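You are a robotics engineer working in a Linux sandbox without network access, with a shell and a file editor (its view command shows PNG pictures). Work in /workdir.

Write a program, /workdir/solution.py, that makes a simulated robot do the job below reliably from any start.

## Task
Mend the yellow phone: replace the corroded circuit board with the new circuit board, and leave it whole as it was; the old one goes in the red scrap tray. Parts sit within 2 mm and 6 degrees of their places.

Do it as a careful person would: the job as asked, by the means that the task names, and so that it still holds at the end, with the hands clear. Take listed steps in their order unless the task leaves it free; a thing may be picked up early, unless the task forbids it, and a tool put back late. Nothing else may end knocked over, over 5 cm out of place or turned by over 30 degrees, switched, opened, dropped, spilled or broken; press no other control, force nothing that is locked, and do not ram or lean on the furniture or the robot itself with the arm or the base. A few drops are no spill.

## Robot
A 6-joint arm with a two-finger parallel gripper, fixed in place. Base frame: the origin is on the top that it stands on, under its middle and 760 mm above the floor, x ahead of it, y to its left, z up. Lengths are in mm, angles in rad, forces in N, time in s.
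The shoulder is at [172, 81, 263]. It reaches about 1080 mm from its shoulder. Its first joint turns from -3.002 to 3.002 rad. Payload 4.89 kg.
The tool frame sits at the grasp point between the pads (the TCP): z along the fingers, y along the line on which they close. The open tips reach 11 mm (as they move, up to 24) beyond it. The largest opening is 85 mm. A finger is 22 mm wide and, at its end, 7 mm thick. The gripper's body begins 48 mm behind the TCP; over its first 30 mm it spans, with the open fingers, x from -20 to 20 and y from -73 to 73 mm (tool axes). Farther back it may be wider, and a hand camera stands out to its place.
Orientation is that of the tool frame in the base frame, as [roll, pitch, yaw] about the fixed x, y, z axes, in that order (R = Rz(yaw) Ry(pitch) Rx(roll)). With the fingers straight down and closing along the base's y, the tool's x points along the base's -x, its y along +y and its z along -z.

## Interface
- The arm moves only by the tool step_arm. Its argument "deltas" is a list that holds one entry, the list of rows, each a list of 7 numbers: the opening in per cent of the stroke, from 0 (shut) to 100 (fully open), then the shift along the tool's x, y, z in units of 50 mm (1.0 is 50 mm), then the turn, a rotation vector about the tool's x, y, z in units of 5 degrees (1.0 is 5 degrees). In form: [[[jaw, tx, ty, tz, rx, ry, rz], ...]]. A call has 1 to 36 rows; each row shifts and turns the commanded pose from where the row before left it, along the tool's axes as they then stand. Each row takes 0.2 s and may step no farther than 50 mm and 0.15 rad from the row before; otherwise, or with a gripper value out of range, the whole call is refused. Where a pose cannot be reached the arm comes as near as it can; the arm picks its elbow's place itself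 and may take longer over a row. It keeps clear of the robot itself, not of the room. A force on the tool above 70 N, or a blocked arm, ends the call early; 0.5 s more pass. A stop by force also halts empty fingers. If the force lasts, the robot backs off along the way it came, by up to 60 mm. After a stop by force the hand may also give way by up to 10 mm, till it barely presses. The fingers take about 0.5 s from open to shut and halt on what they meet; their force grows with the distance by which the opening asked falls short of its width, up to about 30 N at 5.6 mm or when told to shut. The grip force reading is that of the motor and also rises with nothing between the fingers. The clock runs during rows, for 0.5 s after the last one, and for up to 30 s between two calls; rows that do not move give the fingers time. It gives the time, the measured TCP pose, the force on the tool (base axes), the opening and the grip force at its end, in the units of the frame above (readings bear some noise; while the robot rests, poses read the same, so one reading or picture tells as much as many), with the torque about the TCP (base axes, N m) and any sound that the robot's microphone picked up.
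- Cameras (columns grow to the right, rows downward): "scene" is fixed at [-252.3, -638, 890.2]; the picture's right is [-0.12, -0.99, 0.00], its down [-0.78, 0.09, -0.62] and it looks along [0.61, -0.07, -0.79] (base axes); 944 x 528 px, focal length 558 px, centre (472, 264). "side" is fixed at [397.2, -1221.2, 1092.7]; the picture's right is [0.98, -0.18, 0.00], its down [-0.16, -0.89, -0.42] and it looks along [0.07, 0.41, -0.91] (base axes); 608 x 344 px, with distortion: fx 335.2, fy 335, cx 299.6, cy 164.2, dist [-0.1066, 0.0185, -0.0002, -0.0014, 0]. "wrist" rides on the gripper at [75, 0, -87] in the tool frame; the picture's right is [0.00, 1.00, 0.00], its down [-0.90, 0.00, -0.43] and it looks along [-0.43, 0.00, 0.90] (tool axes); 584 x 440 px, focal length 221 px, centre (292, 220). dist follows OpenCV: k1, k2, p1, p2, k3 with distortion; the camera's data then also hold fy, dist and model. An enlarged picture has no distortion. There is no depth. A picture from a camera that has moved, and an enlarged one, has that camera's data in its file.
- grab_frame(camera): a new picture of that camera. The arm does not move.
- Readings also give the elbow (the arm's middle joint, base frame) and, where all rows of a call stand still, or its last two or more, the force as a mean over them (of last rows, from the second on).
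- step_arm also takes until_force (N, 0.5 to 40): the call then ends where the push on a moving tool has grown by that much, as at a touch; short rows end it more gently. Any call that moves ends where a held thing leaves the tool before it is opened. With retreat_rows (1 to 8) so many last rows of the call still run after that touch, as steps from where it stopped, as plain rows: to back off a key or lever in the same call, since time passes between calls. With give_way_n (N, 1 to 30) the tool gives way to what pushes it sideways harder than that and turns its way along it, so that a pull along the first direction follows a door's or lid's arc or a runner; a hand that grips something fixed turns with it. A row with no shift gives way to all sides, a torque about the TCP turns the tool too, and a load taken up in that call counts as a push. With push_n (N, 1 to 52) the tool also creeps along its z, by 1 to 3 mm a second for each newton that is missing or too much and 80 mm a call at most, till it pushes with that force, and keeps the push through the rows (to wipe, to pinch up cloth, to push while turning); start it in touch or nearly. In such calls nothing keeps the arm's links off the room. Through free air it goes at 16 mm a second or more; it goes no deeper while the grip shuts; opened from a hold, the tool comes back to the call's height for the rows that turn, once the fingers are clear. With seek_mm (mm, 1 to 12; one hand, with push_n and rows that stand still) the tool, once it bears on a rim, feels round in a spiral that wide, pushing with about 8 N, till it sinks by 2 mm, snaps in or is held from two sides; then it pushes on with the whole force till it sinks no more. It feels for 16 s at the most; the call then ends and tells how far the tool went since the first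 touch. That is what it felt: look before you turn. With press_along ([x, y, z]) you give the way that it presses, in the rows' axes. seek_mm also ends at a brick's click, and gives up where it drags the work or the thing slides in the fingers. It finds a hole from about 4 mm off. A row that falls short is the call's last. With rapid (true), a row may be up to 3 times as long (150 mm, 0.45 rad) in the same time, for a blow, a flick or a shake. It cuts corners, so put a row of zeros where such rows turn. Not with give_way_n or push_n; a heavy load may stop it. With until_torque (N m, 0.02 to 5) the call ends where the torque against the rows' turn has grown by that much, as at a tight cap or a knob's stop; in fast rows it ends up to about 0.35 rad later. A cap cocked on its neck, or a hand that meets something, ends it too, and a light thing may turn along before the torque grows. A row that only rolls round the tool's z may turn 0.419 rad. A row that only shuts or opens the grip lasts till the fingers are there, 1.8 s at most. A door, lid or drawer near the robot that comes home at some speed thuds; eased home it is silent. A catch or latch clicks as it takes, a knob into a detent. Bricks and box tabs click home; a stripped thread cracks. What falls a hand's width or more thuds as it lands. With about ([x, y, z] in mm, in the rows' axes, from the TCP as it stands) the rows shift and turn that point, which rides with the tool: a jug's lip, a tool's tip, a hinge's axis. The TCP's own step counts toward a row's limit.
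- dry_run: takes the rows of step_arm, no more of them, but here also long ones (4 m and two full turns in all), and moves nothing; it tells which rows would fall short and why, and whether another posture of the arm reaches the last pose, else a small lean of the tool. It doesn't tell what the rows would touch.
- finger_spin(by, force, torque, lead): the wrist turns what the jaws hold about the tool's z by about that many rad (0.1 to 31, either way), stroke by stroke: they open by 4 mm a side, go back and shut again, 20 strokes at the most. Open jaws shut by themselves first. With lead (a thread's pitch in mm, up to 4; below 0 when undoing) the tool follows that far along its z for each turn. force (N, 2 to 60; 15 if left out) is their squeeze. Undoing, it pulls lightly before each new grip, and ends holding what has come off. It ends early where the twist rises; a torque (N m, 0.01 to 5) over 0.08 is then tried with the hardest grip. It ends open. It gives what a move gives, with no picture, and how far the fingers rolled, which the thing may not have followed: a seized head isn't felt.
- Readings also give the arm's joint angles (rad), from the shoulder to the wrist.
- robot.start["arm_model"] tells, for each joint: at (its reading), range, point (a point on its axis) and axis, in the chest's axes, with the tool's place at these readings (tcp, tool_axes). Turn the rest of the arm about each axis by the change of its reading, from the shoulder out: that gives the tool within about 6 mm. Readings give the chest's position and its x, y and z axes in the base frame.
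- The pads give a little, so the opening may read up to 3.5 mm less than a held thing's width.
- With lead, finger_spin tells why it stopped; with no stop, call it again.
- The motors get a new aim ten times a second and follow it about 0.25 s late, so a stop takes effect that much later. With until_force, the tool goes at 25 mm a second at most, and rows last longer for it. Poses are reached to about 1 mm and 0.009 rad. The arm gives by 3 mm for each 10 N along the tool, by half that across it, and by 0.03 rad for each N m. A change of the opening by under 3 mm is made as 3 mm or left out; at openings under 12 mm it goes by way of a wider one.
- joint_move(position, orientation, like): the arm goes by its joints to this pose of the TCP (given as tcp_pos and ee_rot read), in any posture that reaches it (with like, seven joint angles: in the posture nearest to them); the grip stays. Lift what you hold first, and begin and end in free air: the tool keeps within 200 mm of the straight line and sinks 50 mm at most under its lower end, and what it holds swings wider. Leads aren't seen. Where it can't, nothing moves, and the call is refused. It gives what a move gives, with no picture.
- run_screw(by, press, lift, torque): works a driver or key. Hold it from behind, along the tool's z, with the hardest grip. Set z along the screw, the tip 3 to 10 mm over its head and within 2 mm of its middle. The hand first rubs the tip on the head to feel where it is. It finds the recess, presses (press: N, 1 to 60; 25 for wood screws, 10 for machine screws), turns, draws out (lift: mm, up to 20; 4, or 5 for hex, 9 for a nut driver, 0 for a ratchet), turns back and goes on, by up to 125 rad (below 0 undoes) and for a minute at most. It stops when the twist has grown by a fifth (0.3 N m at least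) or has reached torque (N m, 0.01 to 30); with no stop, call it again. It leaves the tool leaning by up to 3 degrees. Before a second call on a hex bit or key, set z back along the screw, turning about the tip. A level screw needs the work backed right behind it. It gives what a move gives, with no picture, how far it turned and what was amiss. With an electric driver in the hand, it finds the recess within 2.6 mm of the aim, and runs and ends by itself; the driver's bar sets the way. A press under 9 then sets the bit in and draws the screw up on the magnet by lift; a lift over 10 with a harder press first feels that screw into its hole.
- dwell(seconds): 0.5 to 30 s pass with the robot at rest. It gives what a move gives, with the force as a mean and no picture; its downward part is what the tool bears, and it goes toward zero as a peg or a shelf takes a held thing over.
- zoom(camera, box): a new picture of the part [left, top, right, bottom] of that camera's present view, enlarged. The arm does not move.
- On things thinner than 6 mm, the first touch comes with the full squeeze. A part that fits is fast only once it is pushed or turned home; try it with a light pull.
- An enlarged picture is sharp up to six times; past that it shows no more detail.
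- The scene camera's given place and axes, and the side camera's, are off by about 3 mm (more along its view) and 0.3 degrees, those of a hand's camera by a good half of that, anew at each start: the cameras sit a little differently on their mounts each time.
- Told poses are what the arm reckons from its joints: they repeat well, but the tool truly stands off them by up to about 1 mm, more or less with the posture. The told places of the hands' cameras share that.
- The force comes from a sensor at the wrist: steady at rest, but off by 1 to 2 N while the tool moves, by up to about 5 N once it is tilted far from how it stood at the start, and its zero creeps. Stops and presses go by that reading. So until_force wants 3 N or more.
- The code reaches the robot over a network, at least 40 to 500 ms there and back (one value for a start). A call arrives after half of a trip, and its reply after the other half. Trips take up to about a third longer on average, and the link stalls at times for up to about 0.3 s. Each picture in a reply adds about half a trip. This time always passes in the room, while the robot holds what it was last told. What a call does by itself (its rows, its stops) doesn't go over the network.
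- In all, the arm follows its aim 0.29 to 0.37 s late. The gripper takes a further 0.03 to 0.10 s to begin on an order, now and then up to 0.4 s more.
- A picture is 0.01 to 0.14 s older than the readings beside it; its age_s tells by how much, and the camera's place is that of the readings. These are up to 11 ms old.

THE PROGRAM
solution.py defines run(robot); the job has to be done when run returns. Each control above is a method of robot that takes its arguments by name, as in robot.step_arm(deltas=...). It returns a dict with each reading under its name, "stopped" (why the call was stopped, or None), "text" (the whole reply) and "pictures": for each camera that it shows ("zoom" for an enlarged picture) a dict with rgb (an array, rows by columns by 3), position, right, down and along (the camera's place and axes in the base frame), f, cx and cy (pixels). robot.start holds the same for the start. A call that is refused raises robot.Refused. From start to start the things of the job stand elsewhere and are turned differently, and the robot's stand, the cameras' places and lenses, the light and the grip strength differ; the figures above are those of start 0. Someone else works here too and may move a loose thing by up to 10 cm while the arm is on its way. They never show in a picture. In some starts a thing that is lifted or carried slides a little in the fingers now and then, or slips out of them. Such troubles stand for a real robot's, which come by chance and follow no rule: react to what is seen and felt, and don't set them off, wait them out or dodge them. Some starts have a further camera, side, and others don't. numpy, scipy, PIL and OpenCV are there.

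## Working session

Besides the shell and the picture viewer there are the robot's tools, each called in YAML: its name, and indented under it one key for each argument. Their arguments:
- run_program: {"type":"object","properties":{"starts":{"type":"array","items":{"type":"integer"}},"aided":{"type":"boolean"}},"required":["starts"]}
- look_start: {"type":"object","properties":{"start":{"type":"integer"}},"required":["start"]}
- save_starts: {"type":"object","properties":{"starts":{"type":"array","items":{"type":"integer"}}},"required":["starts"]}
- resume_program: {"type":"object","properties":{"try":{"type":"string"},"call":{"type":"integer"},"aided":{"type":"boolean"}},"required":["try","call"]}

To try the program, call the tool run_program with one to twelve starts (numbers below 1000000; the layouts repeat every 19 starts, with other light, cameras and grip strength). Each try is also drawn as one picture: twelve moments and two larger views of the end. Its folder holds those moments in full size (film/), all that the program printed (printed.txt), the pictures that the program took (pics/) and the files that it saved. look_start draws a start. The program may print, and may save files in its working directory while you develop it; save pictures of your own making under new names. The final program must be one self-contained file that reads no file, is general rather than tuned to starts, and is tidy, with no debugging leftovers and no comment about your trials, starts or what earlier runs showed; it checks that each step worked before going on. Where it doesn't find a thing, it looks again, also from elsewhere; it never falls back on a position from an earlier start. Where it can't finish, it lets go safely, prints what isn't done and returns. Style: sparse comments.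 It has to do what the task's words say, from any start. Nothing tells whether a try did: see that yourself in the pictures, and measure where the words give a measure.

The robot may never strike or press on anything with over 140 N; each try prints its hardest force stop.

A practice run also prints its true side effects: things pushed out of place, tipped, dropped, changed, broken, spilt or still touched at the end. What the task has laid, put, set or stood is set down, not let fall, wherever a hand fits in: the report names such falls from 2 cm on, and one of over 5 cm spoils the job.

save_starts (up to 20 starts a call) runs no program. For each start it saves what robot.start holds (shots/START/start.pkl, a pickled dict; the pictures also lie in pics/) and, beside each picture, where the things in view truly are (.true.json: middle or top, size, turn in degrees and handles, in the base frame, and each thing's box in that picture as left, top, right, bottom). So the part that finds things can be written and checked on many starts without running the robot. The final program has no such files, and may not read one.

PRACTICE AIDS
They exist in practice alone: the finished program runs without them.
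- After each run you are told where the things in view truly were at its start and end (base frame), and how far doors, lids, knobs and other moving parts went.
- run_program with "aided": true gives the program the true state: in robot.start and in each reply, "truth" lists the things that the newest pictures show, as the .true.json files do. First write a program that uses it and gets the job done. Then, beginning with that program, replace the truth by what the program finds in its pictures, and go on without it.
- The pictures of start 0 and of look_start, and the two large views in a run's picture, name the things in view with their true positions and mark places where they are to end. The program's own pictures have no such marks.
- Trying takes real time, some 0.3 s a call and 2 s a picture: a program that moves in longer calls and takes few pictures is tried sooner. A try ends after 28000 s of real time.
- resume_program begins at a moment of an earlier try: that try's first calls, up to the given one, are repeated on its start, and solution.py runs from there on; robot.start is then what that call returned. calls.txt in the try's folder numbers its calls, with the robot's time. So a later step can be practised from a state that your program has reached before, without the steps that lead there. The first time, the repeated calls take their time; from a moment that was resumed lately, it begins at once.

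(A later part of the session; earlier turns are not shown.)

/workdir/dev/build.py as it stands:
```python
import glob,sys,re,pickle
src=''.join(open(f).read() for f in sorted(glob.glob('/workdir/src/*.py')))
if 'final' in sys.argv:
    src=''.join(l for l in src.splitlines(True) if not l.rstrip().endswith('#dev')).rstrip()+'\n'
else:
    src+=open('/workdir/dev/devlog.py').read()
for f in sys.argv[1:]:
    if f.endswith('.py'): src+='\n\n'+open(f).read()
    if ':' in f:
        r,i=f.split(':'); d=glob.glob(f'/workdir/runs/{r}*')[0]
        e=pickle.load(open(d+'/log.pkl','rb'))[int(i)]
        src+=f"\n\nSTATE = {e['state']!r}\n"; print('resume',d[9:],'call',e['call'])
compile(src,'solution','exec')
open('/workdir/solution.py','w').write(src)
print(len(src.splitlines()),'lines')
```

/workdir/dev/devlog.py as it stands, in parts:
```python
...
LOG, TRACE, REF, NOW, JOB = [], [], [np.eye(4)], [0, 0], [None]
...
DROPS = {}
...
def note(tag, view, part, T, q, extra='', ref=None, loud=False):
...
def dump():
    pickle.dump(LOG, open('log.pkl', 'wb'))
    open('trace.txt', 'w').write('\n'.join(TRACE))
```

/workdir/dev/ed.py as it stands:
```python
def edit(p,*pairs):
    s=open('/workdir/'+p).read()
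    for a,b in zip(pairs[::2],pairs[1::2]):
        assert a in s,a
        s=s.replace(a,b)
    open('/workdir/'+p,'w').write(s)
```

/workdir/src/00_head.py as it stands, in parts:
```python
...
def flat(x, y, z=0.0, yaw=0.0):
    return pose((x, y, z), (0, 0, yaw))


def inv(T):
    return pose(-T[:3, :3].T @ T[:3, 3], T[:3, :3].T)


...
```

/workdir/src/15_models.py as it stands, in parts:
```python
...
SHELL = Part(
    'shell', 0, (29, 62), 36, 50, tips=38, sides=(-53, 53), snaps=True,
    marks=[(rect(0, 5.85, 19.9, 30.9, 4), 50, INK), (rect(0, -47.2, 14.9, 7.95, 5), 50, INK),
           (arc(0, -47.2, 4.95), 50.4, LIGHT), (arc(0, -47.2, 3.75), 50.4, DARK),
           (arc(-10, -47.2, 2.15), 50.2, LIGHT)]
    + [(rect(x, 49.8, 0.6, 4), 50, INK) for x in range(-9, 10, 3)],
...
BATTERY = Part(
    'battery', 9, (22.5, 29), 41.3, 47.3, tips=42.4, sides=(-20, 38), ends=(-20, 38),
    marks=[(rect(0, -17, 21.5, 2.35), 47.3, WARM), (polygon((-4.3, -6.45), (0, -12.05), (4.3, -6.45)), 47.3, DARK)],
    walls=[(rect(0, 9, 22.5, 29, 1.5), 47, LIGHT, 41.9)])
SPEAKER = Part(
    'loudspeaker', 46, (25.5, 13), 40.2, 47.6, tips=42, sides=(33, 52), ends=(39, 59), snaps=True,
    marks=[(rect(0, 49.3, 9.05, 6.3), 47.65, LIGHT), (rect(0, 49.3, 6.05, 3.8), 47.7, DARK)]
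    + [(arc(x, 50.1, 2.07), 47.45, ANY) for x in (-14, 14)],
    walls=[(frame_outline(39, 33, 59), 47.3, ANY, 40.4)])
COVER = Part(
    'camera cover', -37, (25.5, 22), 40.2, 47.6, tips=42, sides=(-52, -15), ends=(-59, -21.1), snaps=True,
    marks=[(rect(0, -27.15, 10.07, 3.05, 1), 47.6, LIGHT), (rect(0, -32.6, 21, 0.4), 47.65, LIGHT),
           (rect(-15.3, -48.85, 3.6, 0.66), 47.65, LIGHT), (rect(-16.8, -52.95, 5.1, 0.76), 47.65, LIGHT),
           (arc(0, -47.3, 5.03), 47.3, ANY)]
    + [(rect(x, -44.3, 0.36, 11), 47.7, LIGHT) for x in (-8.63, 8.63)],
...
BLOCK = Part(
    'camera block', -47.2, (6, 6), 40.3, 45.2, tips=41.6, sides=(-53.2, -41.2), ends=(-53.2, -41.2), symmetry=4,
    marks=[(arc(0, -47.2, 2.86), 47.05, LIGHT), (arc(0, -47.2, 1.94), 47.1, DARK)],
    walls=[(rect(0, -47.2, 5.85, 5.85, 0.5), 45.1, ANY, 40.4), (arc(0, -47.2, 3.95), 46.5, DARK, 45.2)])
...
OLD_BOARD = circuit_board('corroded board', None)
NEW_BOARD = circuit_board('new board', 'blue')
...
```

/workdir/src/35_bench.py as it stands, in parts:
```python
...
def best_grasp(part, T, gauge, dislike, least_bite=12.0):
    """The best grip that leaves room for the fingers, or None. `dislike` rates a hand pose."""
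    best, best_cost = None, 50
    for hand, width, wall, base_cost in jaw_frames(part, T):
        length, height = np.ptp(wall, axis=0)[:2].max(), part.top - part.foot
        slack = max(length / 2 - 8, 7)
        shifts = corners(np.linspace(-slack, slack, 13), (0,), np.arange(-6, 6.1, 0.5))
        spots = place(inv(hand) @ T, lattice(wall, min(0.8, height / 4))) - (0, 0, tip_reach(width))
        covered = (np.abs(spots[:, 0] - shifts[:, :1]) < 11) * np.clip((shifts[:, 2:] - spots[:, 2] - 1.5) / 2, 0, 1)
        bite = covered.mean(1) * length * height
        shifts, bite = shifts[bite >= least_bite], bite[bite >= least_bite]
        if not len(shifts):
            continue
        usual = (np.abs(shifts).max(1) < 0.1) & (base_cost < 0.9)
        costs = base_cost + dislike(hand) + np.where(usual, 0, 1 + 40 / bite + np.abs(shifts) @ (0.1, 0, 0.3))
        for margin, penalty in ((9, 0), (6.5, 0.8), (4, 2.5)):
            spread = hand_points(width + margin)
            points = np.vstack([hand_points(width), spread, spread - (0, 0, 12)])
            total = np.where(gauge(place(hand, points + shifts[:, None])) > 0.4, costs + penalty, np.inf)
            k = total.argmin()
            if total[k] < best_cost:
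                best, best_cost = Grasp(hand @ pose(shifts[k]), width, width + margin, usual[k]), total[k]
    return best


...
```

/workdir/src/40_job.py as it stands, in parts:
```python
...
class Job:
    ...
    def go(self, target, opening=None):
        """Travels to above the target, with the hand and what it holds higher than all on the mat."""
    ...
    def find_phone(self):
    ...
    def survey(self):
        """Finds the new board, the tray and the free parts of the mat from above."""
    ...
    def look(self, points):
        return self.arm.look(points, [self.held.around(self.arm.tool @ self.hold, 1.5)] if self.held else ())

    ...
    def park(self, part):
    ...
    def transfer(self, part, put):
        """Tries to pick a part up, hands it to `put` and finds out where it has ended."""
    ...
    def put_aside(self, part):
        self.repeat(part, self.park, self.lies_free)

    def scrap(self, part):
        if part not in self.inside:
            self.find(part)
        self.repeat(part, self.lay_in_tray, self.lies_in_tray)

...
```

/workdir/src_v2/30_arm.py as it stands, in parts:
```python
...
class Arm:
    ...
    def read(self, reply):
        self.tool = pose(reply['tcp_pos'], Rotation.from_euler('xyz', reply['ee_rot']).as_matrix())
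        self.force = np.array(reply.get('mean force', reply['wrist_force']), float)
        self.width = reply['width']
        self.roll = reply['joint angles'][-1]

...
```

run_program:
  starts: [1,5,9,13]

```text
start 1: the program ran to its end; ended at 857 s after 411 calls; force stops 0; side effects: none; picture: runs/032_start1/film.png
truly, at the start (base frame, mm): new circuit board middle [425.0, -20.0, 17.0], turned 180.0 degrees; phone shell middle [630.0, -20.0, 43.0], turned 180.0 degrees; red scrap tray top [830.0, -20.0, 12.0], turned 180.0 degrees
truly, at the end (base frame, mm): new circuit board middle [425.0, -20.0, 17.0], turned 180.0 degrees; camera block middle [545.0, -73.0, 11.0], turned 0.0 degrees; battery pack middle [730.0, -10.0, 11.0], turned 180.0 degrees; camera cover middle [729.0, -93.0, 12.0], turned -180.0 degrees; loudspeaker middle [730.0, 62.0, 12.0], turned 180.0 degrees; phone shell middle [525.0, 24.0, 15.0], turned 180.0 degrees; corroded circuit board middle [630.0, -20.0, 40.0], turned -180.0 degrees; red scrap tray top [830.0, -20.0, 12.0], turned 180.0 degrees; phone holder middle [630.0, -20.0, 26.0], turned -180.0 degrees; blue repair mat middle [630.0, -10.0, 8.0], turned 180.0 degrees; screw dish middle [325.0, -165.0, 7.0], turned 180.0 degrees; scrap tray middle [830.0, -20.0, 19.0], turned 180.0 degrees; wallet flap middle [595.0, -389.0, 13.0], turned to 0.0 degrees (shut 178.0, open 0.0); bit wallet middle [698.0, -395.0, 18.0], turned 177.0 degrees; temperature dial middle [222.0, -263.0, 30.0], turned to 0.0 degrees (shut 0.0, open 120.0); opening strip middle [869.0, -330.0, 12.0], turned -175.0 degrees
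truly, parts that move: wallet flap turns from 178 (shut) to 0 (open) degrees: 0 at the start, 0 to 0 on the way, 0 at the end; tweezer leg turns from 0 (shut) to 3 (open) degrees: -0 at the start, -0 to -0 on the way, -0 at the end; temperature dial turns from 0 (shut) to 120 (open) degrees: 0 at the start, 0 to 0 on the way, 0 at the end
164 INJECT camera block 22/85
166 SLIP camera block
173 FOUND camera block [-75. -54.  14.] [ 1. -0.  0.]
== OK 0 21
188 INJECT camera block 44/85
190 SLIP camera block
197 FOUND camera block [-38. -49.  27.] [ 1. -1.  1.]
197 grasp camera block [-4.67 -0.   63.65] [-0.  0. 90.] 21.00
== OK 1 51
236 INJECT camera block 44/85
238 SLIP camera block
262 FOUND block on its side [-96. -32.  20.] [  2.  -0. -71.]
262 grasp camera block [ 0.   21.41 55.06] [  0.   -49.89  -0.  ] 18.50
== OK 2 70
308 INJECT camera block 79/85
310 SLIP camera block
317 FOUND camera block [-69. -53.  14.] [1. 0. 0.]
== OK 3 23
330 INJECT camera block 52/69
331 SLIP camera block
352 FOUND camera block [-60. -66.  13.] [  0.  -0. -24.]
352 grasp camera block [-3.5  -0.   65.15] [ -0.  -0. -90.] 21.00
== OK 4 63
394 INJECT camera block 40/85
396 SLIP camera block
402 FOUND block on its lens [-100.  -32.   15.] [  2.   0. -31.]
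402 grasp camera block [-1.22 -6.89 20.72] [-179.32  -15.69   -0.  ] 22.90
408 grasp camera block [-1.22 -6.89 22.22] [-179.32  -15.69   -0.  ] 22.90
414 grasp camera block [-1.22 -6.89 22.22] [-179.32  -15.69   -0.  ] 22.90
454 FOUND block on its lens [-85. -53.  15.] [ 2. -1. -9.]
454 grasp camera block [-0.    4.1  20.16] [-177.25   -0.     31.34] 21
497 FOUND block on its lens [-86. -61.  14.] [ 1.  0. -1.]
497 grasp camera block [ 0.    4.1  20.16] [-177.25   -0.     31.34] 21
546 FOUND block on its lens [-84. -62.  14.] [ 0. -1.  4.]
546 grasp camera block [-0.    4.1  20.16] [-177.25    0.     31.34] 21
594 FOUND block on its lens [-86. -61.  15.] [ 1. -0. -1.]
594 grasp camera block [ 0.    4.1  20.16] [-177.25    0.     31.34] 21
642 FOUND block on its lens [-85. -62.  15.] [ 0. -1.  1.]
642 grasp camera block [ 0.   10.06 20.6 ] [-169.09   -0.     61.72] 21
685 FOUND block on its lens [-85. -62.  14.] [ 1. -0.  1.]
685 grasp camera block [ 0.    4.1  20.16] [177.25   0.   -31.34] 21
733 FOUND block on its lens [-85. -62.  15.] [ 2. -0. -0.]
733 grasp camera block [ 0.    4.1  20.16] [177.25  -0.   -31.34] 21
780 FOUND block on its lens [-85. -61.  15.] [ 0.  0. -0.]
780 grasp camera block [-0.   10.06 20.6 ] [169.09  -0.   -61.72] 21
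826 FOUND block on its side [-85. -54.  20.] [  2.  -3. -90.]
826 grasp camera block [ 0.   20.27 54.09] [  0.   -49.89   0.  ] 21
== OK 5 476

start 5: the program ran to its end; ended at 470 s after 296 calls; force stops 0; side effects: none; picture: runs/032_start5/film.png
truly, at the start (base frame, mm): new circuit board middle [357.0, -385.0, 17.0], turned 135.0 degrees; phone shell middle [502.0, -530.0, 43.0], turned 135.0 degrees; red scrap tray top [643.0, -672.0, 12.0], turned 135.0 degrees
truly, at the end (base frame, mm): new circuit board middle [357.0, -385.0, 17.0], turned 135.0 degrees; camera block middle [413.0, -517.0, 11.0], turned -141.0 degrees; battery pack middle [580.0, -594.0, 11.0], turned 135.0 degrees; camera cover middle [520.0, -652.0, 12.0], turned 135.0 degrees; phone shell middle [461.0, -425.0, 15.0], turned 135.0 degrees; corroded circuit board middle [502.0, -530.0, 40.0], turned 135.0 degrees; red scrap tray top [643.0, -672.0, 12.0], turned 135.0 degrees; phone holder middle [502.0, -530.0, 26.0], turned 135.0 degrees; blue repair mat middle [509.0, -523.0, 8.0], turned 135.0 degrees; screw dish middle [184.0, -417.0, 7.0], turned 135.0 degrees; scrap tray middle [643.0, -672.0, 19.0], turned 135.0 degrees; star bit middle [280.0, -792.0, 16.0], turned 132.0 degrees; cross bit middle [284.0, -799.0, 16.0], turned 132.0 degrees; flat bit middle [290.0, -804.0, 16.0], turned 132.0 degrees; wallet flap middle [217.0, -767.0, 13.0], turned to 0.0 degrees (shut 178.0, open 0.0); star bit middle [296.0, -809.0, 16.0], turned 132.0 degrees
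truly, parts that move: wallet flap turns from 178 (shut) to 0 (open) degrees: 0 at the start, 0 to 0 on the way, 0 at the end
148 INJECT camera block 33/85
150 SLIP camera block
155 FOUND camera block [-53. -52.  13.] [ 1.  1. -1.]
155 grasp camera block [-2.33 -0.   65.15] [ -0.  -0. -90.] 21.00
== OK 0 42
191 INJECT camera block 1/85
193 SLIP camera block
199 FOUND camera block [ -1. -47.  46.] [ 1. -7.  1.]
199 grasp camera block [ 1.59 -0.   65.09] [  3.04   3.04 -89.96] 21.00
== OK 1 42
232 INJECT camera block 14/86
233 SLIP camera block
238 FOUND camera block [-73. -54.  13.] [ 1.  2. -1.]
== OK 2 17
251 INJECT camera block 7/85
253 SLIP camera block
259 FOUND camera block [ -4. -47.  47.] [ 2. 12.  1.]
259 grasp camera block [-4.67 -0.   64.65] [  0.   0. -90.] 21.00
== OK 3 44
292 INJECT camera block 57/85
294 SLIP camera block
310 FOUND block on its lens [-54. -50.  15.] [ 0. -0.  0.]
310 grasp camera block [ 0.   -3.   19.76] [-177.25   -0.    -31.34] 21
318 grasp camera block [-0.   10.06 20.6 ] [169.09  -0.   -61.72] 21
325 grasp camera block [-0.   10.06 20.6 ] [169.09  -0.   -61.72] 21
370 FOUND block on its lens [-85. -61.  15.] [ 0. -1.  0.]
370 grasp camera block [ 0.   10.06 20.6 ] [-169.09   -0.     61.72] 21
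425 FOUND block on its side [-84. -54.  22.] [ 13. -10. -89.]
425 grasp camera block [ 0.   22.89 50.52] [ -0.   -52.16   0.  ] 21
== OK 4 169
463 INJECT camera block 78/85
465 SLIP camera block
470 FOUND camera block [-73. -54.  13.] [ 1. -5. -5.]
== OK 5 18

start 9: the program ran to its end; ended at 317 s after 212 calls; force stops 0; side effects: none; picture: runs/032_start9/film.png
truly, at the start (base frame, mm): new circuit board middle [322.0, -350.0, 17.0], turned 135.0 degrees; phone shell middle [467.0, -495.0, 43.0], turned 135.0 degrees; red scrap tray top [608.0, -636.0, 12.0], turned 135.0 degrees; phone holder middle [467.0, -495.0, 26.0], turned 135.0 degrees; blue repair mat middle [474.0, -488.0, 8.0], turned 135.0 degrees; screw dish middle [148.0, -382.0, 7.0], turned 135.0 degrees; scrap tray middle [608.0, -636.0, 19.0], turned 135.0 degrees
truly, at the end (base frame, mm): new circuit board middle [322.0, -350.0, 17.0], turned 135.0 degrees; camera block middle [342.0, -450.0, 11.0], turned 143.0 degrees; battery pack middle [545.0, -558.0, 11.0], turned 135.0 degrees; camera cover middle [486.0, -616.0, 12.0], turned 135.0 degrees; loudspeaker middle [595.0, -506.0, 12.0], turned 135.0 degrees; phone shell middle [425.0, -389.0, 15.0], turned 135.0 degrees; corroded circuit board middle [467.0, -495.0, 40.0], turned 135.0 degrees; red scrap tray top [608.0, -636.0, 12.0], turned 135.0 degrees; phone holder middle [467.0, -495.0, 26.0], turned 135.0 degrees; blue repair mat middle [474.0, -488.0, 8.0], turned 135.0 degrees; screw dish middle [148.0, -382.0, 7.0], turned 135.0 degrees; wallet flap middle [181.0, -731.0, 13.0], turned to 0.0 degrees (shut 178.0, open 0.0); scrap tray middle [608.0, -636.0, 19.0], turned 135.0 degrees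; temperature dial middle [6.0, -378.0, 30.0], turned to 0.0 degrees (shut 0.0, open 120.0); bit wallet middle [250.0, -808.0, 18.0], turned 132.0 degrees; warming plate middle [-64.0, -474.0, 35.0], turned 137.0 degrees
truly, parts that move: wallet flap turns from 178 (shut) to 0 (open) degrees: 0 at the start, 0 to 0 on the way, 0 at the end; tweezer leg turns from 0 (shut) to 3 (open) degrees: -0 at the start, -0 to -0 on the way, -0 at the end; temperature dial turns from 0 (shut) to 120 (open) degrees: 0 at the start, 0 to 0 on the way, 0 at the end
138 INJECT camera block 18/85
139 SLIP camera block
145 FOUND camera block [-65. -52.  13.] [ 2.  0. -0.]
== OK 0 18
151 blocked camera block [-0.02  0.14 -3.61]
157 FOUND camera block [-65. -52.  13.] [ 1. -1.  0.]
157 push camera block [-72. -31.  30.] [ 3. -3.  0.]
174 FOUND camera block [-65. -54.  13.] [ 1. -2. -1.]
187 INJECT camera block 38/86
189 SLIP camera block
207 FOUND camera block [-127.  -49.   13.] [ 1.  0. -2.]
== OK 1 62
218 INJECT camera block 3/128
220 SLIP camera block
226 FOUND camera block [-116.  -49.   13.] [ 1.  1. -4.]
== OK 2 18
238 INJECT camera block 18/85
240 SLIP camera block
245 FOUND camera block [-20. -49.  46.] [ 1. -2. -2.]
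== OK 3 38
274 INJECT camera block 48/85
276 SLIP camera block
296 FOUND camera block [-68. -52.  14.] [ 1. -0. -1.]
== OK 4 33
309 INJECT camera block 46/85
311 SLIP camera block
317 FOUND camera block [-120.  -57.   13.] [ 2. -4.  8.]
== OK 5 20

start 13: the program ran to its end; ended at 320 s after 225 calls; force stops 0; side effects: none; picture: runs/032_start13/film.png
truly, at the start (base frame, mm): new circuit board middle [425.0, -20.0, 17.0], turned 180.0 degrees; phone shell middle [630.0, -20.0, 43.0], turned 180.0 degrees; red scrap tray top [830.0, -20.0, 12.0], turned 180.0 degrees; phone holder middle [630.0, -20.0, 26.0], turned 180.0 degrees; screw dish middle [325.0, -165.0, 7.0], turned 180.0 degrees; blue repair mat middle [630.0, -10.0, 8.0], turned 180.0 degrees; wallet flap middle [595.0, -389.0, 13.0], turned to 0.0 degrees (shut 178.0, open 0.0); temperature dial middle [222.0, -263.0, 30.0], turned to 0.0 degrees (shut 0.0, open 120.0); bit wallet middle [698.0, -395.0, 18.0], turned 177.0 degrees; warming plate middle [240.0, -380.0, 35.0], turned -178.0 degrees
truly, at the end (base frame, mm): new circuit board middle [425.0, -20.0, 17.0], turned 180.0 degrees; camera block middle [545.0, -76.0, 11.0], turned 91.0 degrees; battery pack middle [729.0, -10.0, 11.0], turned -180.0 degrees; camera cover middle [729.0, -92.0, 12.0], turned 180.0 degrees; loudspeaker middle [730.0, 63.0, 12.0], turned -180.0 degrees; phone shell middle [525.0, 26.0, 15.0], turned -180.0 degrees; corroded circuit board middle [630.0, -20.0, 40.0], turned 180.0 degrees; red scrap tray top [830.0, -20.0, 12.0], turned -180.0 degrees; phone holder middle [630.0, -20.0, 26.0], turned 180.0 degrees; blue repair mat middle [630.0, -10.0, 8.0], turned -180.0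 degrees; screw dish middle [325.0, -165.0, 7.0], turned 180.0 degrees; scrap tray middle [830.0, -20.0, 19.0], turned -180.0 degrees; wallet flap middle [595.0, -389.0, 13.0], turned to 0.0 degrees (shut 178.0, open 0.0); bit wallet middle [698.0, -395.0, 18.0], turned 177.0 degrees; opening strip middle [869.0, -329.0, 12.0], turned -175.0 degrees; warming plate middle [240.0, -380.0, 35.0], turned -178.0 degrees
truly, parts that move: wallet flap turns from 178 (shut) to 0 (open) degrees: 0 at the start, 0 to 0 on the way, 0 at the end; temperature dial turns from 0 (shut) to 120 (open) degrees: 0 at the start, 0 to 0 on the way, 0 at the end; tweezer leg turns from 0 (shut) to 3 (open) degrees: -0 at the start, -0 to -0 on the way, -0 at the end
140 INJECT camera block 68/85
141 SLIP camera block
160 FOUND camera block [-96. -48.  13.] [ 1.  1. -1.]
== OK 0 30
172 INJECT camera block 73/85
174 SLIP camera block
179 FOUND camera block [-69. -53.  13.] [ 1. -2.  0.]
== OK 1 19
190 INJECT camera block 25/69
191 SLIP camera block
196 FOUND camera block [-54. -51.  13.] [ 1. -1.  2.]
196 grasp camera block [-2.33  0.   65.15] [ -0.  -0. -90.] 21.00
== OK 2 40
230 INJECT camera block 16/85
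232 SLIP camera block
237 FOUND camera block [-16. -48.  47.] [ 1. -3.  1.]
== OK 3 36
264 INJECT camera block 64/85
266 SLIP camera block
285 FOUND camera block [-92. -42.  14.] [ 0.  1. 25.]
== OK 4 31
297 INJECT camera block 21/85
298 SLIP camera block
303 FOUND camera block [-11. -48.  47.] [ 2. -2. -0.]
== OK 5 34
```

```bash
cd /workdir && cat > /tmp/e4.py <<'EOF'
exec(open('dev/ed.py').read())
edit('src/35_bench.py','''width + margin, usual[k])''','''width + margin, usual[k] and not penalty)''')
EOF
python /tmp/e4.py; cat > dev/x4.py <<'EOF'
def drop_test(job, part, k):
    def put(part):
        seat = job.phone @ inv(job.hold)
        if k % 2:
            job.go(seat)
        DROPS.clear(); DROPS.update({'p': 1.0, 'seed': 6})
        job.go(job.phone @ flat(150, 0) @ inv(job.hold) if k % 2 else seat)
        DROPS.clear()
        job.park(part)
    t = NOW[0]
    while not job.transfer(part, put): pass
    DROPS.clear()
    job.put_aside(part)
    print('== OK', k, round(NOW[0] - t))


def run(robot):
    job = Job(robot)
    try:
        job.find_phone(); job.survey()
        for part in (SHELL, BATTERY, SPEAKER, COVER, BLOCK): job.put_aside(part)
        job.scrap(OLD_BOARD)
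        for k in range(6):
            drop_test(job, NEW_BOARD, k)
    except Trouble as t:
        print('Stopped', t); note('end', job.arm.look(), None, None, 0)
    finally:
        dump()
EOF
python dev/build.py dev/x4.py
```

```text
1601 lines
```

run_program:
  starts: [2,6,10,14]

```text
start 2: the program ran to its end; ended at 496 s after 327 calls; force stops 0; side effects: fix board on the floor; picture: runs/033_start2/film.png
truly, at the start (base frame, mm): new circuit board middle [357.0, -385.0, 17.0], turned 135.0 degrees; phone shell middle [502.0, -530.0, 43.0], turned 135.0 degrees; red scrap tray top [643.0, -672.0, 12.0], turned 135.0 degrees; temperature dial middle [42.0, -414.0, 30.0], turned to 0.0 degrees (shut 0.0, open 120.0); warming plate switch middle [9.0, -394.0, 31.0], turned to -12.0 degrees (shut -12.0, open 12.0); warming plate middle [-28.0, -509.0, 35.0], turned 137.0 degrees; screw dish middle [184.0, -417.0, 7.0], turned 135.0 degrees; battery clip middle [-116.0, -339.0, 53.0], turned to -0.0 degrees (shut 0.0, open 100.0); battery charger middle [-92.0, -318.0, 27.0], turned 132.0 degrees; charger switch middle [-57.0, -246.0, 23.0], turned to -12.0 degrees (shut -12.0, open 12.0)
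truly, at the end (base frame, mm): new circuit board middle [731.0, -494.0, -758.0], turned -70.0 degrees; battery pack middle [580.0, -593.0, 11.0], turned 135.0 degrees; camera cover middle [520.0, -650.0, 12.0], turned 135.0 degrees; loudspeaker middle [657.0, -479.0, 7.0], turned -142.0 degrees; phone shell middle [458.0, -426.0, 15.0], turned 135.0 degrees; corroded circuit board middle [643.0, -672.0, 14.0], turned 135.0 degrees; red scrap tray top [643.0, -672.0, 12.0], turned 135.0 degrees; blue repair mat middle [509.0, -523.0, 8.0], turned 135.0 degrees; phone holder middle [502.0, -530.0, 26.0], turned 135.0 degrees; scrap tray middle [643.0, -672.0, 19.0], turned 135.0 degrees; screw dish middle [184.0, -417.0, 7.0], turned 135.0 degrees
truly, parts that move: temperature dial turns from 0 (shut) to 120 (open) degrees: 0 at the start, 0 to 0 on the way, 0 at the end; warming plate switch turns from -12 (shut) to 12 (open) degrees: -12 at the start, -12 to -12 on the way, -12 at the end; battery clip turns from 0 (shut) to 100 (open) degrees: -0 at the start, -0 to -0 on the way, -0 at the end; charger switch turns from -12 (shut) to 12 (open) degrees: -12 at the start, -12 to -12 on the way, -12 at the end; wallet flap turns from 178 (shut) to 0 (open) degrees: 0 at the start, 0 to 0 on the way, 0 at the end; tweezer leg turns from 0 (shut) to 3 (open) degrees: -0 at the start, -0 to -0 on the way, -0 at the end
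152 INJECT new board 73/205
154 SLIP new board
160 FOUND new board [-140.    0.   21.] [  0. -26.   0.]
160 push new board [-140.   73.   45.] [  0. -76.   0.]
179 FOUND new board [-159.  -46.    9.] [-0. -0.  0.]
179 push new board [-160.   27.   31.] [  0. -28.   0.]
195 FOUND new board [-159.  -51.   10.] [-0. -0.  1.]
195 push new board [-160.   22.   31.] [  0. -28.   0.]
211 FOUND new board [-159.  -54.   10.] [ 0. -0.  1.]
211 push new board [-160.   19.   31.] [  0. -20.   0.]
226 FOUND new board [-159.  -57.   10.] [ 0. -0.  1.]
226 push new board [-160.   16.   31.] [  0. -20.   0.]
242 FOUND new board [-159.  -63.   10.] [-0. -0.  1.]
242 push new board [-160.   10.   31.] [  0. -12.   0.]
257 FOUND new board [-158.  -68.    9.] [-0. -0.  1.]
257 push new board [-160.    5.   31.] [  0. -12.   0.]
274 FOUND new board [-159.  -74.   10.] [ 0. -1.  1.]
274 grasp new board [  0.   -44.    56.36] [0. 0. 0.] 60.00
== OK 0 151
304 INJECT new board 144/150
305 SLIP new board
311 FOUND new board [128.   5.  15.] [-0. 12.  4.]
311 push new board [123.  78.  38.] [  5. -84.   0.]
327 FOUND new board [128.   2.  15.] [-1. 11.  4.]
327 push new board [133. -71.  38.] [-6. 92.  0.]
341 FOUND new board [130.  11.  14.] [0. 9. 2.]
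341 push new board [138. -62.  30.] [-3. 84.  0.]
357 FOUND new board [132.  20.  14.] [0. 9. 0.]
357 push new board [137. -53.  30.] [-0. 76.  0.]
373 FOUND new board [132.  50.  15.] [ 1. 10.  0.]
373 push new board [132. -23.  37.] [-0. 52.  0.]
390 FOUND new board [135. 102.  14.] [ 0.  9. -5.]
390 push new board [128.  29.  37.] [ 2. 20.  0.]
405 FOUND new board [144. 122.  12.] [-12.   0. -15.]
405 push new board [125.  52.  45.] [ 5. 19.  0.]
419 FOUND new board [148. 142.   6.] [-15.  -2. -14.]
419 push new board [186. 132.  31.] [-27.   7.   0.]
438 FOUND new board [121. 158.   2.] [-18.  -3. -16.]
438 push new board [159. 146.  28.] [-27.   8.   0.]
449 HEARD thud, thud
Stopped the new board was not found

start 6: the program ran to its end; ended at 226 s after 151 calls; force stops 0; side effects: none; picture: runs/033_start6/film.png
truly, at the start (base frame, mm): new circuit board middle [425.0, -20.0, 17.0], turned 180.0 degrees; phone shell middle [630.0, -20.0, 43.0], turned 180.0 degrees; red scrap tray top [830.0, -20.0, 12.0], turned 180.0 degrees; phone holder middle [630.0, -20.0, 26.0], turned 180.0 degrees; blue repair mat middle [630.0, -10.0, 8.0], turned 180.0 degrees
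truly, at the end (base frame, mm): new circuit board middle [561.0, -98.0, 14.0], turned -170.0 degrees; battery pack middle [728.0, -9.0, 11.0], turned -180.0 degrees; camera cover middle [729.0, -91.0, 12.0], turned -180.0 degrees; phone shell middle [525.0, 25.0, 15.0], turned -180.0 degrees; corroded circuit board middle [830.0, -19.0, 14.0], turned -180.0 degrees; red scrap tray top [830.0, -20.0, 12.0], turned 180.0 degrees; phone holder middle [630.0, -20.0, 26.0], turned -180.0 degrees; blue repair mat middle [630.0, -10.0, 8.0], turned -180.0 degrees; screw dish middle [325.0, -165.0, 7.0], turned 180.0 degrees; star bit middle [659.0, -362.0, 16.0], turned 177.0 degrees; scrap tray middle [830.0, -20.0, 19.0], turned 180.0 degrees; wallet flap middle [595.0, -389.0, 13.0], turned to 0.0 degrees (shut 178.0, open 0.0); star bit middle [653.0, -407.0, 16.0], turned 177.0 degrees; cross bit middle [661.0, -406.0, 16.0], turned 177.0 degrees; flat bit middle [668.0, -406.0, 16.0], turned 177.0 degrees; bit wallet middle [698.0, -395.0, 18.0], turned 177.0 degrees
truly, parts that move: wallet flap turns from 178 (shut) to 0 (open) degrees: 0 at the start, 0 to 0 on the way, 0 at the end; tweezer leg turns from 0 (shut) to 3 (open) degrees: -0 at the start, -0 to -0 on the way, -0 at the end; temperature dial turns from 0 (shut) to 120 (open) degrees: 0 at the start, 0 to 0 on the way, 0 at the end
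159 INJECT new board 143/205
161 SLIP new board
167 FOUND new board [-68.   1.  21.] [ 0. 25. -0.]
167 push new board [-68.  74.  45.] [ -0. -76.   0.]
184 FOUND new board [-66. -14.  20.] [ 0. 23.  0.]
184 push new board [-66.  59.  45.] [ -0. -60.   0.]
203 FOUND new board [-68. -75.  15.] [ 8. -1.  0.]
203 grasp new board [ -0.   -44.    56.36] [ 0. -0. -0.] 60.00
213 STOP [ -66.46 -121.09   30.93] stopped in row 3: the held thing left the tool; th
213 missed new board 39.60
221 FOUND new board [-69. -78.  14.] [ 6.  2. 10.]
Stopped the new board lies where it cannot be gripped

start 10: the program ran to its end; ended at 557 s after 266 calls; force stops 0; side effects: none; picture: runs/033_start10/film.png
truly, at the start (base frame, mm): new circuit board middle [425.0, -20.0, 17.0], turned 180.0 degrees; phone shell middle [630.0, -20.0, 43.0], turned 180.0 degrees; red scrap tray top [830.0, -20.0, 12.0], turned 180.0 degrees; wallet flap middle [595.0, -389.0, 13.0], turned to 0.0 degrees (shut 178.0, open 0.0); star bit middle [659.0, -362.0, 16.0], turned 177.0 degrees; star bit middle [681.0, -363.0, 16.0], turned 177.0 degrees; cross bit middle [661.0, -406.0, 16.0], turned 177.0 degrees; flat bit middle [668.0, -406.0, 16.0], turned 177.0 degrees; flat bit middle [696.0, -364.0, 16.0], turned 177.0 degrees; bit wallet middle [698.0, -395.0, 18.0], turned 177.0 degrees; phone middle [617.0, -548.0, 24.0], turned 178.0 degrees; phone middle [618.0, -552.0, 16.0], turned 178.0 degrees; screw dish middle [325.0, -165.0, 7.0], turned 180.0 degrees; warming plate middle [240.0, -380.0, 35.0], turned -178.0 degrees; phone middle [716.0, -566.0, 25.0], turned -180.0 degrees; glue tube middle [808.0, -450.0, 22.0], turned -142.0 degrees
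truly, at the end (base frame, mm): new circuit board middle [364.0, -85.0, 7.0], turned 2.0 degrees; camera block middle [546.0, -77.0, 11.0], turned -180.0 degrees; battery pack middle [730.0, -10.0, 11.0], turned -180.0 degrees; camera cover middle [730.0, -92.0, 12.0], turned -179.0 degrees; loudspeaker middle [729.0, 63.0, 12.0], turned -180.0 degrees; phone shell middle [491.0, -18.0, 15.0], turned 178.0 degrees; corroded circuit board middle [830.0, -20.0, 14.0], turned -180.0 degrees; red scrap tray top [830.0, -20.0, 12.0], turned -180.0 degrees; screw dish middle [320.0, -168.0, 7.0], turned -177.0 degrees; temperature dial middle [222.0, -263.0, 30.0], turned to 0.0 degrees (shut 0.0, open 120.0); phone holder middle [630.0, -21.0, 26.0], turned -180.0 degrees; blue repair mat middle [630.0, -11.0, 8.0], turned -180.0 degrees; warming plate middle [240.0, -380.0, 35.0], turned -178.0 degrees; battery charger middle [60.0, -290.0, 27.0], turned 177.0 degrees; battery clip middle [58.0, -322.0, 53.0], turned to -0.0 degrees (shut 0.0, open 100.0); wallet flap middle [595.0, -389.0, 13.0], turned to 0.0 degrees (shut 178.0, open 0.0)
truly, parts that move: wallet flap turns from 178 (shut) to 0 (open) degrees: 0 at the start, 0 to 0 on the way, 0 at the end; tweezer leg turns from 0 (shut) to 3 (open) degrees: -0 at the start, -0 to -0 on the way, -0 at the end; temperature dial turns from 0 (shut) to 120 (open) degrees: 0 at the start, 0 to 0 on the way, 0 at the end; warming plate switch turns from -12 (shut) to 12 (open) degrees: -12 at the start, -12 to -12 on the way, -12 at the end; battery clip turns from 0 (shut) to 100 (open) degrees: -0 at the start, -0 to -0 on the way, -0 at the end
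182 blocked new board [-0.23  0.23 -7.04]
189 FOUND new board [-205.    0.   17.] [ 1. -0. -0.]
189 push new board [-205.   73.   39.] [ -0. -28.   0.]
207 FOUND new board [-205.  -12.   16.] [7. 0. 0.]
207 push new board [-205.   61.   41.] [  0. -36.   0.]
226 FOUND new board [-205.  -49.   14.] [ 4. -0.  0.]
226 push new board [-206.   24.   39.] [  0. -12.   0.]
244 FOUND new board [-206.  -58.   13.] [ 4. -0. -0.]
244 grasp new board [  0.   -14.29  57.63] [ 0.   -1.05 -0.  ] 60.00
255 INJECT new board 107/214
257 SLIP new board
265 FOUND new board [-114.  -30.   24.] [ 0. -0. -2.]
265 grasp new board [  0.   -44.    56.36] [-0.  0. -0.] 60.00
290 push new board [-205.   74.   39.] [ -0. -28.   0.]
317 FOUND new board [-204.  -17.   16.] [  0.  -9. 179.]
317 push new board [-204.   56.   38.] [ -0. -36.   0.]
344 FOUND new board [-204.  -31.   14.] [  0.  -8. 180.]
344 push new board [-204.   42.   38.] [ -0. -28.   0.]
370 FOUND new board [-204.  -35.   14.] [  0.  -7. 180.]
370 push new board [-204.   38.   38.] [ -0. -28.   0.]
396 FOUND new board [-204.  -38.   14.] [  0.  -7. 180.]
396 push new board [-204.   35.   38.] [ -0. -12.   0.]
423 FOUND new board [-204.  -43.   14.] [  0.  -6. 180.]
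423 push new board [-204.   29.   38.] [ -0. -20.   0.]
450 FOUND new board [-204.  -59.   13.] [  -0.    6. -180.]
450 push new board [-204.   14.   39.] [  0. -20.   0.]
476 FOUND new board [-203.  -67.    9.] [   0.    0. -180.]
476 push new board [-164.  -77.   30.] [-84.  -0.   0.]
506 FOUND new board [-234.  -67.    9.] [  0.   0. 177.]
506 push new board [-195.  -69.   31.] [-52.   3.   0.]
533 FOUND new board [-266.  -65.    6.] [  17.    0. -178.]
Stopped the new board lies where it cannot be gripped

start 14: the program ran to its end; ended at 1005 s after 620 calls; force stops 0; side effects: none; picture: runs/033_start14/film.png
truly, at the start (base frame, mm): new circuit board middle [244.0, 216.0, 17.0], turned -135.0 degrees; phone shell middle [389.0, 361.0, 43.0], turned -135.0 degrees; red scrap tray top [530.0, 502.0, 12.0], turned -135.0 degrees; phone holder middle [389.0, 361.0, 26.0], turned -135.0 degrees; blue repair mat middle [382.0, 368.0, 8.0], turned -135.0 degrees; scrap tray middle [530.0, 502.0, 19.0], turned -135.0 degrees
truly, at the end (base frame, mm): new circuit board middle [261.0, 142.0, 10.0], turned -139.0 degrees; camera block middle [367.0, 262.0, 11.0], turned -135.0 degrees; battery pack middle [454.0, 441.0, 11.0], turned -138.0 degrees; camera cover middle [509.0, 380.0, 12.0], turned -135.0 degrees; loudspeaker middle [406.0, 498.0, 12.0], turned -134.0 degrees; phone shell middle [287.0, 322.0, 15.0], turned -130.0 degrees; corroded circuit board middle [531.0, 503.0, 14.0], turned -135.0 degrees; red scrap tray top [531.0, 502.0, 12.0], turned -135.0 degrees; screw dish middle [276.0, 42.0, 7.0], turned -135.0 degrees; phone holder middle [389.0, 360.0, 26.0], turned -135.0 degrees; blue repair mat middle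 [382.0, 368.0, 8.0], turned -135.0 degrees; warming plate middle [368.0, -170.0, 35.0], turned -133.0 degrees; wallet flap middle [625.0, 75.0, 13.0], turned to 0.0 degrees (shut 178.0, open 0.0); battery charger middle [177.0, -233.0, 27.0], turned -138.0 degrees; battery clip middle [198.0, -257.0, 53.0], turned to -0.0 degrees (shut 0.0, open 100.0); bit wallet middle [702.0, 144.0, 18.0], turned -138.0 degrees
truly, parts that move: wallet flap turns from 178 (shut) to 0 (open) degrees: 0 at the start, 0 to 0 on the way, 0 at the end; tweezer leg turns from 0 (shut) to 3 (open) degrees: -0 at the start, -0 to -0 on the way, -0 at the end; temperature dial turns from 0 (shut) to 120 (open) degrees: 0 at the start, 0 to 0 on the way, 0 at the end; warming plate switch turns from -12 (shut) to 12 (open) degrees: -12 at the start, -12 to -12 on the way, -12 at the end; battery clip turns from 0 (shut) to 100 (open) degrees: -0 at the start, -0 to -0 on the way, -0 at the end
1, -1.1, -0.8]
wrist_torque: [0.13, -0.15, 0.01]
width: 85.1
gripper_force: 0.0
joint angles: [-0.229, -0.527, 0.0, 2.512, 1.988, 1.567, 0.539]
elbow: [-146.8, 55.0, 629.9]
joints allow a turn about the tool's z of: [2.443, -3.491]
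chest position: [0.0, -0.2, 262.9]
chest axes: [[1.0, 0.0, 0.0], [0.0, 1.0, 0.0], [0.0, 0.0, 1.0]]
stops so far: 3
984 SHORT [-20.89   1.23 -36.4 ] [ 0.    0.   -0.02] t: 984.1
tcp_pos: [282.4, 119.5, 121.4]
ee_rot: [-3.138, -0.003, 2.316]
wrist_force: [-0.8, -0.6, 0.9]
wrist_torque: [0.1, -0.14, 0.03]
width: 85.1
gripper_force: 0.0
joint angles: [-0.066, -0.321, 0.0, 2.773, 2.449, 1.571, 0.759]
elbow: [-74.0, 16.2, 666.0]
out of reach, approached as far as the arm can: row 4 (row 4: the arm would meet the robot's body; short by 9.0 mm and 0.0 rad)
joints allow a turn about the tool's z of: [2.269, -3.665]
chest position: [0.0, -0.2, 262.9]
chest axes: [[1.0, 0.0, 0.0], [0.0, 1.0, 0.0], [0.0, 0.0, 1.0]]
stops so far: 3
984 FOUND new board [-245.  -64.   10.] [-0. -0. -4.]
984 push new board [-285.  -61.   32.] [44. -3.  0.]
988 SHORT [-40.82 -31.02 -48.74] [-0.    0.    1.55] t: 987.8
tcp_pos: [282.5, 119.4, 121.5]
ee_rot: [-3.14, -0.003, 2.316]
wrist_force: [-0.8, -0.6, 1.0]
wrist_torque: [0.09, -0.15, 0.03]
width: 14.0
gripper_force: 0.0
joint angles: [-0.068, -0.323, 0.0, 2.775, 2.447, 1.569, 0.757]
elbow: [-74.0, 16.2, 666.0]
out of reach, approached as far as the arm can: row 1 (row 1: the arm would meet the robot's body; short by 6.0 mm and 0.122 rad)
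joints allow a turn about the tool's z of: [2.269, -3.665]
chest position: [0.0, -0.2, 262.9]
chest axes: [[1.0, 0.0, 0.0], [0.0, 1.0, 0.0], [0.0, 0.0, 1.0]]
stops so far: 3
999 STOP [-306.2  -136.35  227.26] stopped in row 11: the arm was blocked (arm near t
1004 SHORT [-31.24   1.31 -34.7 ] [-0.   -0.   -0.04] t: 1004.5
tcp_pos: [289.2, 111.9, 119.7]
ee_rot: [3.141, 0.002, 2.334]
wrist_force: [-0.4, -0.7, -0.1]
wrist_torque: [0.12, -0.06, -0.01]
width: 85.1
gripper_force: 0.0
joint angles: [-0.098, -0.304, 0.0, 2.773, 2.471, 1.573, 0.71]
elbow: [-65.9, 19.0, 669.0]
out of reach, approached as far as the arm can: row 2 (row 2: the arm would meet the robot's body; short by 17.0 mm and 0.017 rad)
joints allow a turn about the tool's z of: [2.269, -3.665]
chest position: [0.0, -0.2, 262.9]
chest axes: [[1.0, 0.0, 0.0], [0.0, 1.0, 0.0], [0.0, 0.0, 1.0]]
stops so far: 4
1004 FOUND new board [-245.  -64.   10.] [ 0. -0. -4.]
Stopped the new board could not be brought to its place
```

```bash
cd /workdir && grep -A7 "push new board" runs/033_start2/trace.txt | grep -v "^--" | sed -e 's/|J.*//' -e 's/M\[[^]]*\]//' -e 's/\[-*3.1[^]]*\]//' | cut -c1-150 | awk 'NR%8!=2 && NR%8!=0 && NR%8!=3' | head -50; grep -v "^ \|SHORT\|^[a-z]" runs/033_start14/printed.txt | head -50 | cut -c1-110
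```

```text
## 160 c117 push new board [-140.   73.   45.] [  0. -76.   0.]
165.8 c120 [-139.84   72.71   46.26]  F[-1.4, 0.8, 2.1]  w13.7 g0.1 {'until_force': 4.0} stopped in row 4: the force on the tool changed by as much a 
166.7 c121 [-139.84   72.71   46.16]  F[-1.3, 1.2, 3.6]  w13.7 g0.0    
171.6 c122 [-139.56   -8.68   46.26]  F[0.4, 1.5, 3.4]  w13.7 g0.2 {'until_force': 8}   
172.5 c123 [-139.62   -6.49   47.26]  F[-0.2, -0.1, 0.4]  w14.0 g0.0    
## 179 c128 push new board [-160.   27.   31.] [  0. -28.   0.]
185.7 c131 [-159.62   25.66   32.16]  F[-0.7, 0.7, 2.2]  w14.0 g0.1 {'until_force': 4.0} stopped in row 4: the force on the tool changed by as much a 
186.6 c132 [-159.55   25.73   32.16]  F[-0.7, 1.5, 4.0]  w14.0 g0.0    
187.9 c133 [-159.49   21.56   32.26]  F[-0.2, 0.3, 0.8]  w14.0 g0.1 {'until_force': 8} stopped in row 4: the force on the tool changed by as much a  
188.8 c134 [-160.12   24.04   33.06]  F[-1.0, 0.5, 0.5]  w14.0 g0.0    
## 195 c139 push new board [-160.   22.   31.] [  0. -28.   0.]
201.5 c142 [-159.98   22.06   32.26]  F[-0.4, 0.0, 1.3]  w14.4 g0.1 {'until_force': 4.0} stopped in row 4: the force on the tool changed by as much a 
202.4 c143 [-159.98   22.06   32.26]  F[-0.2, 0.1, 1.0]  w14.4 g0.0    
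203.5 c144 [-159.35   19.58   32.36]  F[-0.8, 0.4, 1.1]  w14.4 g0.0 {'until_force': 8} stopped in row 3: the force on the tool changed by as much a  
204.4 c145 [-159.42   21.49   33.36]  F[-1.1, 0.9, 0.9]  w14.4 g0.1    
## 211 c150 push new board [-160.   19.   31.] [  0. -20.   0.]
217.5 c153 [-159.78   19.02   32.26]  F[-1.6, 0.5, 5.1]  w14.0 g0.0 {'until_force': 4.0}   
218.7 c154 [-159.44   14.42   32.36]  F[-3.1, -0.8, 3.3]  w14.0 g0.1 {'until_force': 8} stopped in row 3: the force on the tool changed by as much a  
219.6 c155 [-159.71   17.82   32.26]  F[-0.9, -0.5, 1.0]  w14.0 g0.1    
220.7 c156 [-159.99   18.1    72.86]  F[-1.0, 1.0, 0.5]  w14.0 g0.1    
## 226 c160 push new board [-160.   16.   31.] [  0. -20.   0.]
232.3 c163 [-159.29   16.54   32.36]  F[-1.3, 0.6, 1.0]  w14.4 g0.0 {'until_force': 4.0} stopped in row 4: the force on the tool changed by as much a 
233.2 c164 [-159.29   16.54   32.26]  F[-1.8, 1.0, 3.0]  w14.4 g0.2    
234.5 c165 [-159.52   10.67   32.36]  F[-1.1, 0.1, 0.3]  w14.4 g0.2 {'until_force': 8} stopped in row 4: the force on the tool changed by as much a  
235.4 c166 [-159.79   13.36   33.16]  F[-0.6, -0.5, 0.1]  w14.4 g0.1    
## 242 c171 push new board [-160.   10.   31.] [  0. -12.   0.]
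248.1 c174 [-159.09   10.53   32.56]  F[-0.6, 0.4, 1.3]  w13.7 g0.1 {'until_force': 4.0} stopped in row 4: the force on the tool changed by as much a 
249.0 c175 [-159.09   10.53   32.56]  F[-0.9, 0.8, 3.2]  w13.7 g0.0    
250.3 c176 [-159.11    5.16   32.36]  F[-0.9, 0.5, 1.0]  w13.7 g0.0 {'until_force': 8} stopped in row 4: the force on the tool changed by as much a  
251.2 c177 [-159.6     7.77   33.46]  F[-0.7, 0.2, 1.0]  w13.7 g0.1    
## 257 c182 push new board [-160.    5.   31.] [  0. -12.   0.]
264.8 c185 [-160.1     5.16   32.46]  F[-0.8, 0.4, 1.2]  w14.0 g0.0 {'until_force': 4.0} stopped in row 4: the force on the tool changed by as much a 
265.7 c186 [-160.1     5.16   32.46]  F[-1.1, 0.8, 3.5]  w14.0 g0.1    
267.1 c187 [-159.41   -1.77   32.06]  F[-1.1, -0.3, 1.0]  w14.0 g0.1 {'until_force': 8} stopped in row 4: the force on the tool changed by as much a  
268.0 c188 [-160.04    0.7    33.16]  F[-0.7, -0.1, 0.1]  w14.0 g0.0    
## 311 c219 push new board [123.  78.  38.] [  5. -84.   0.]
318.7 c222 [123.5   77.68  39.46]  F[-0.9, 1.0, 4.3]  w14.4 g0.5 {'until_force': 4.0}   
319.9 c223 [123.7   73.37  39.36]  F[-2.1, -0.3, 2.9]  w14.4 g0.5 {'until_force': 8} stopped in row 3: the force on the tool changed by as much a  
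320.8 c224 [123.28  76.62  39.56]  F[-1.5, 0.3, 1.0]  w14.0 g0.4    
321.7 c225 [123.28  76.76  72.16]  F[-0.9, 0.0, -0.6]  w14.0 g0.1    
## 327 c229 push new board [133. -71.  38.] [-6. 92.  0.]
333.5 c232 [133.44 -70.41  39.66]  F[-1.0, 0.7, 2.8]  w14.0 g0.7 {'until_force': 4.0}   
335.0 c233 [133.39 -60.87  39.46]  F[2.0, 1.9, 3.9]  w14.0 g0.1 {'until_force': 8} stopped in row 5: the force on the tool changed by as much a  
335.9 c234 [133.38 -64.4   39.66]  F[0.2, 1.0, 1.3]  w14.0 g0.5    
336.8 c235 [132.89 -64.9   73.16]  F[0.1, 0.2, 0.3]  w14.0 g0.3    
## 341 c239 push new board [138. -62.  30.] [-3. 84.  0.]
348.7 c242 [137.56 -62.79  31.96]  F[-0.6, 1.5, 3.7]  w0.0 g23.0 {'until_force': 4.0}   
350.2 c243 [137.44 -53.88  31.96]  F[1.3, 1.5, 2.6]  w0.0 g22.4 {'until_force': 8} stopped in row 5: the force on the tool changed by as much a  
351.1 c244 [137.01 -56.99  32.06]  F[-0.3, 0.6, 0.5]  w0.0 g26.2    
352.2 c245 [136.94 -56.92  72.36]  F[-1.3, 0.4, -0.2]  w0.0 g26.1    
163 INJECT new board 156/205
166 SLIP new board
172 FOUND new board [-54.  -0.  24.] [-0.  0.  0.]
172 push new board [-54.  73.  43.] [  0. -60.   0.]
189 FOUND new board [-54. -14.  24.] [ 0. -0.  0.]
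189 push new board [-54.  59.  43.] [  0. -28.   0.]
206 FOUND new board [-54. -29.  24.] [0. 0. 1.]
206 push new board [-55.  44.  43.] [  0. -28.   0.]
222 FOUND new board [-54. -33.  24.] [0. 0. 1.]
222 push new board [-56.  40.  43.] [  1. -28.   0.]
238 FOUND new board [-54. -41.  24.] [0. 0. 2.]
238 grasp new board [  0.   -44.    57.36] [-0. -0. -0.] 60.00
244 missed new board 43.70
253 FOUND new board [-57. -41.  24.] [-0. -0. -0.]
253 push new board [-57.  32.  43.] [ -0. -20.   0.]
270 FOUND new board [-58. -64.  24.] [  9. -15.  -0.]
270 push new board [-59.   9.  54.] [  0. -20.   0.]
286 FOUND new board [-63. -81.  19.] [  7. -13.  -5.]
286 grasp new board [  0.   -44.    56.36] [-0.  0.  0.] 60.00
293 blocked new board [-0.9   0.51 -3.08]
300 FOUND new board [-63. -81.  19.] [  7. -13.  -5.]
300 push new board [-58.  -8.  48.] [ -1. -20.   0.]
316 FOUND new board [ -68. -103.   16.] [  6. -12.  -4.]
316 grasp new board [ 0.   30.63 57.56] [ 0.   -3.44 -0.  ] 60.00
== OK 0 186
350 INJECT new board 43/150
351 SLIP new board
358 FOUND new board [39.  0. 28.] [ 0. 45.  0.]
358 push new board [ 39. -73.  59.] [-0. 44.  0.]
386 FOUND new board [47. 13. 25.] [ 0. 36.  0.]
386 push new board [ 46. -60.  56.] [ 0. 84.  0.]
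405 FOUND new board [51. 25. 20.] [ 0. 23.  0.]
405 push new board [ 51. -48.  43.] [-0. 68.  0.]
422 FOUND new board [55. 48. 19.] [ 0. 21. -0.]
422 push new board [ 54. -25.  43.] [ 0. 52.  0.]
441 FOUND new board [ 58. 101.  18.] [-1. 18. -1.]
441 grasp new board [ 0.   36.67 56.36] [ 0. -0.  0.] 60.00
== OK 1 126
473 INJECT new board 153/205
476 SLIP new board
482 FOUND new board [-62.   0.  24.] [ 0.  0. -0.]
482 push new board [-62.  73.  45.] [ -0. -60.   0.]
500 FOUND new board [-64. -62.  22.] [  9. -12.  -0.]
500 grasp new board [  0.   -12.73  57.21] [ 0.   -5.65  0.  ] 57.50
== OK 2 57
533 INJECT new board 141/150
535 SLIP new board
541 FOUND new board [131.   0.  15.] [-1. 11.  0.]
541 push new board [131.  73.  38.] [  1. -76.   0.]
562 FOUND new board [133. -80.  15.] [ 0. 12.  1.]
```

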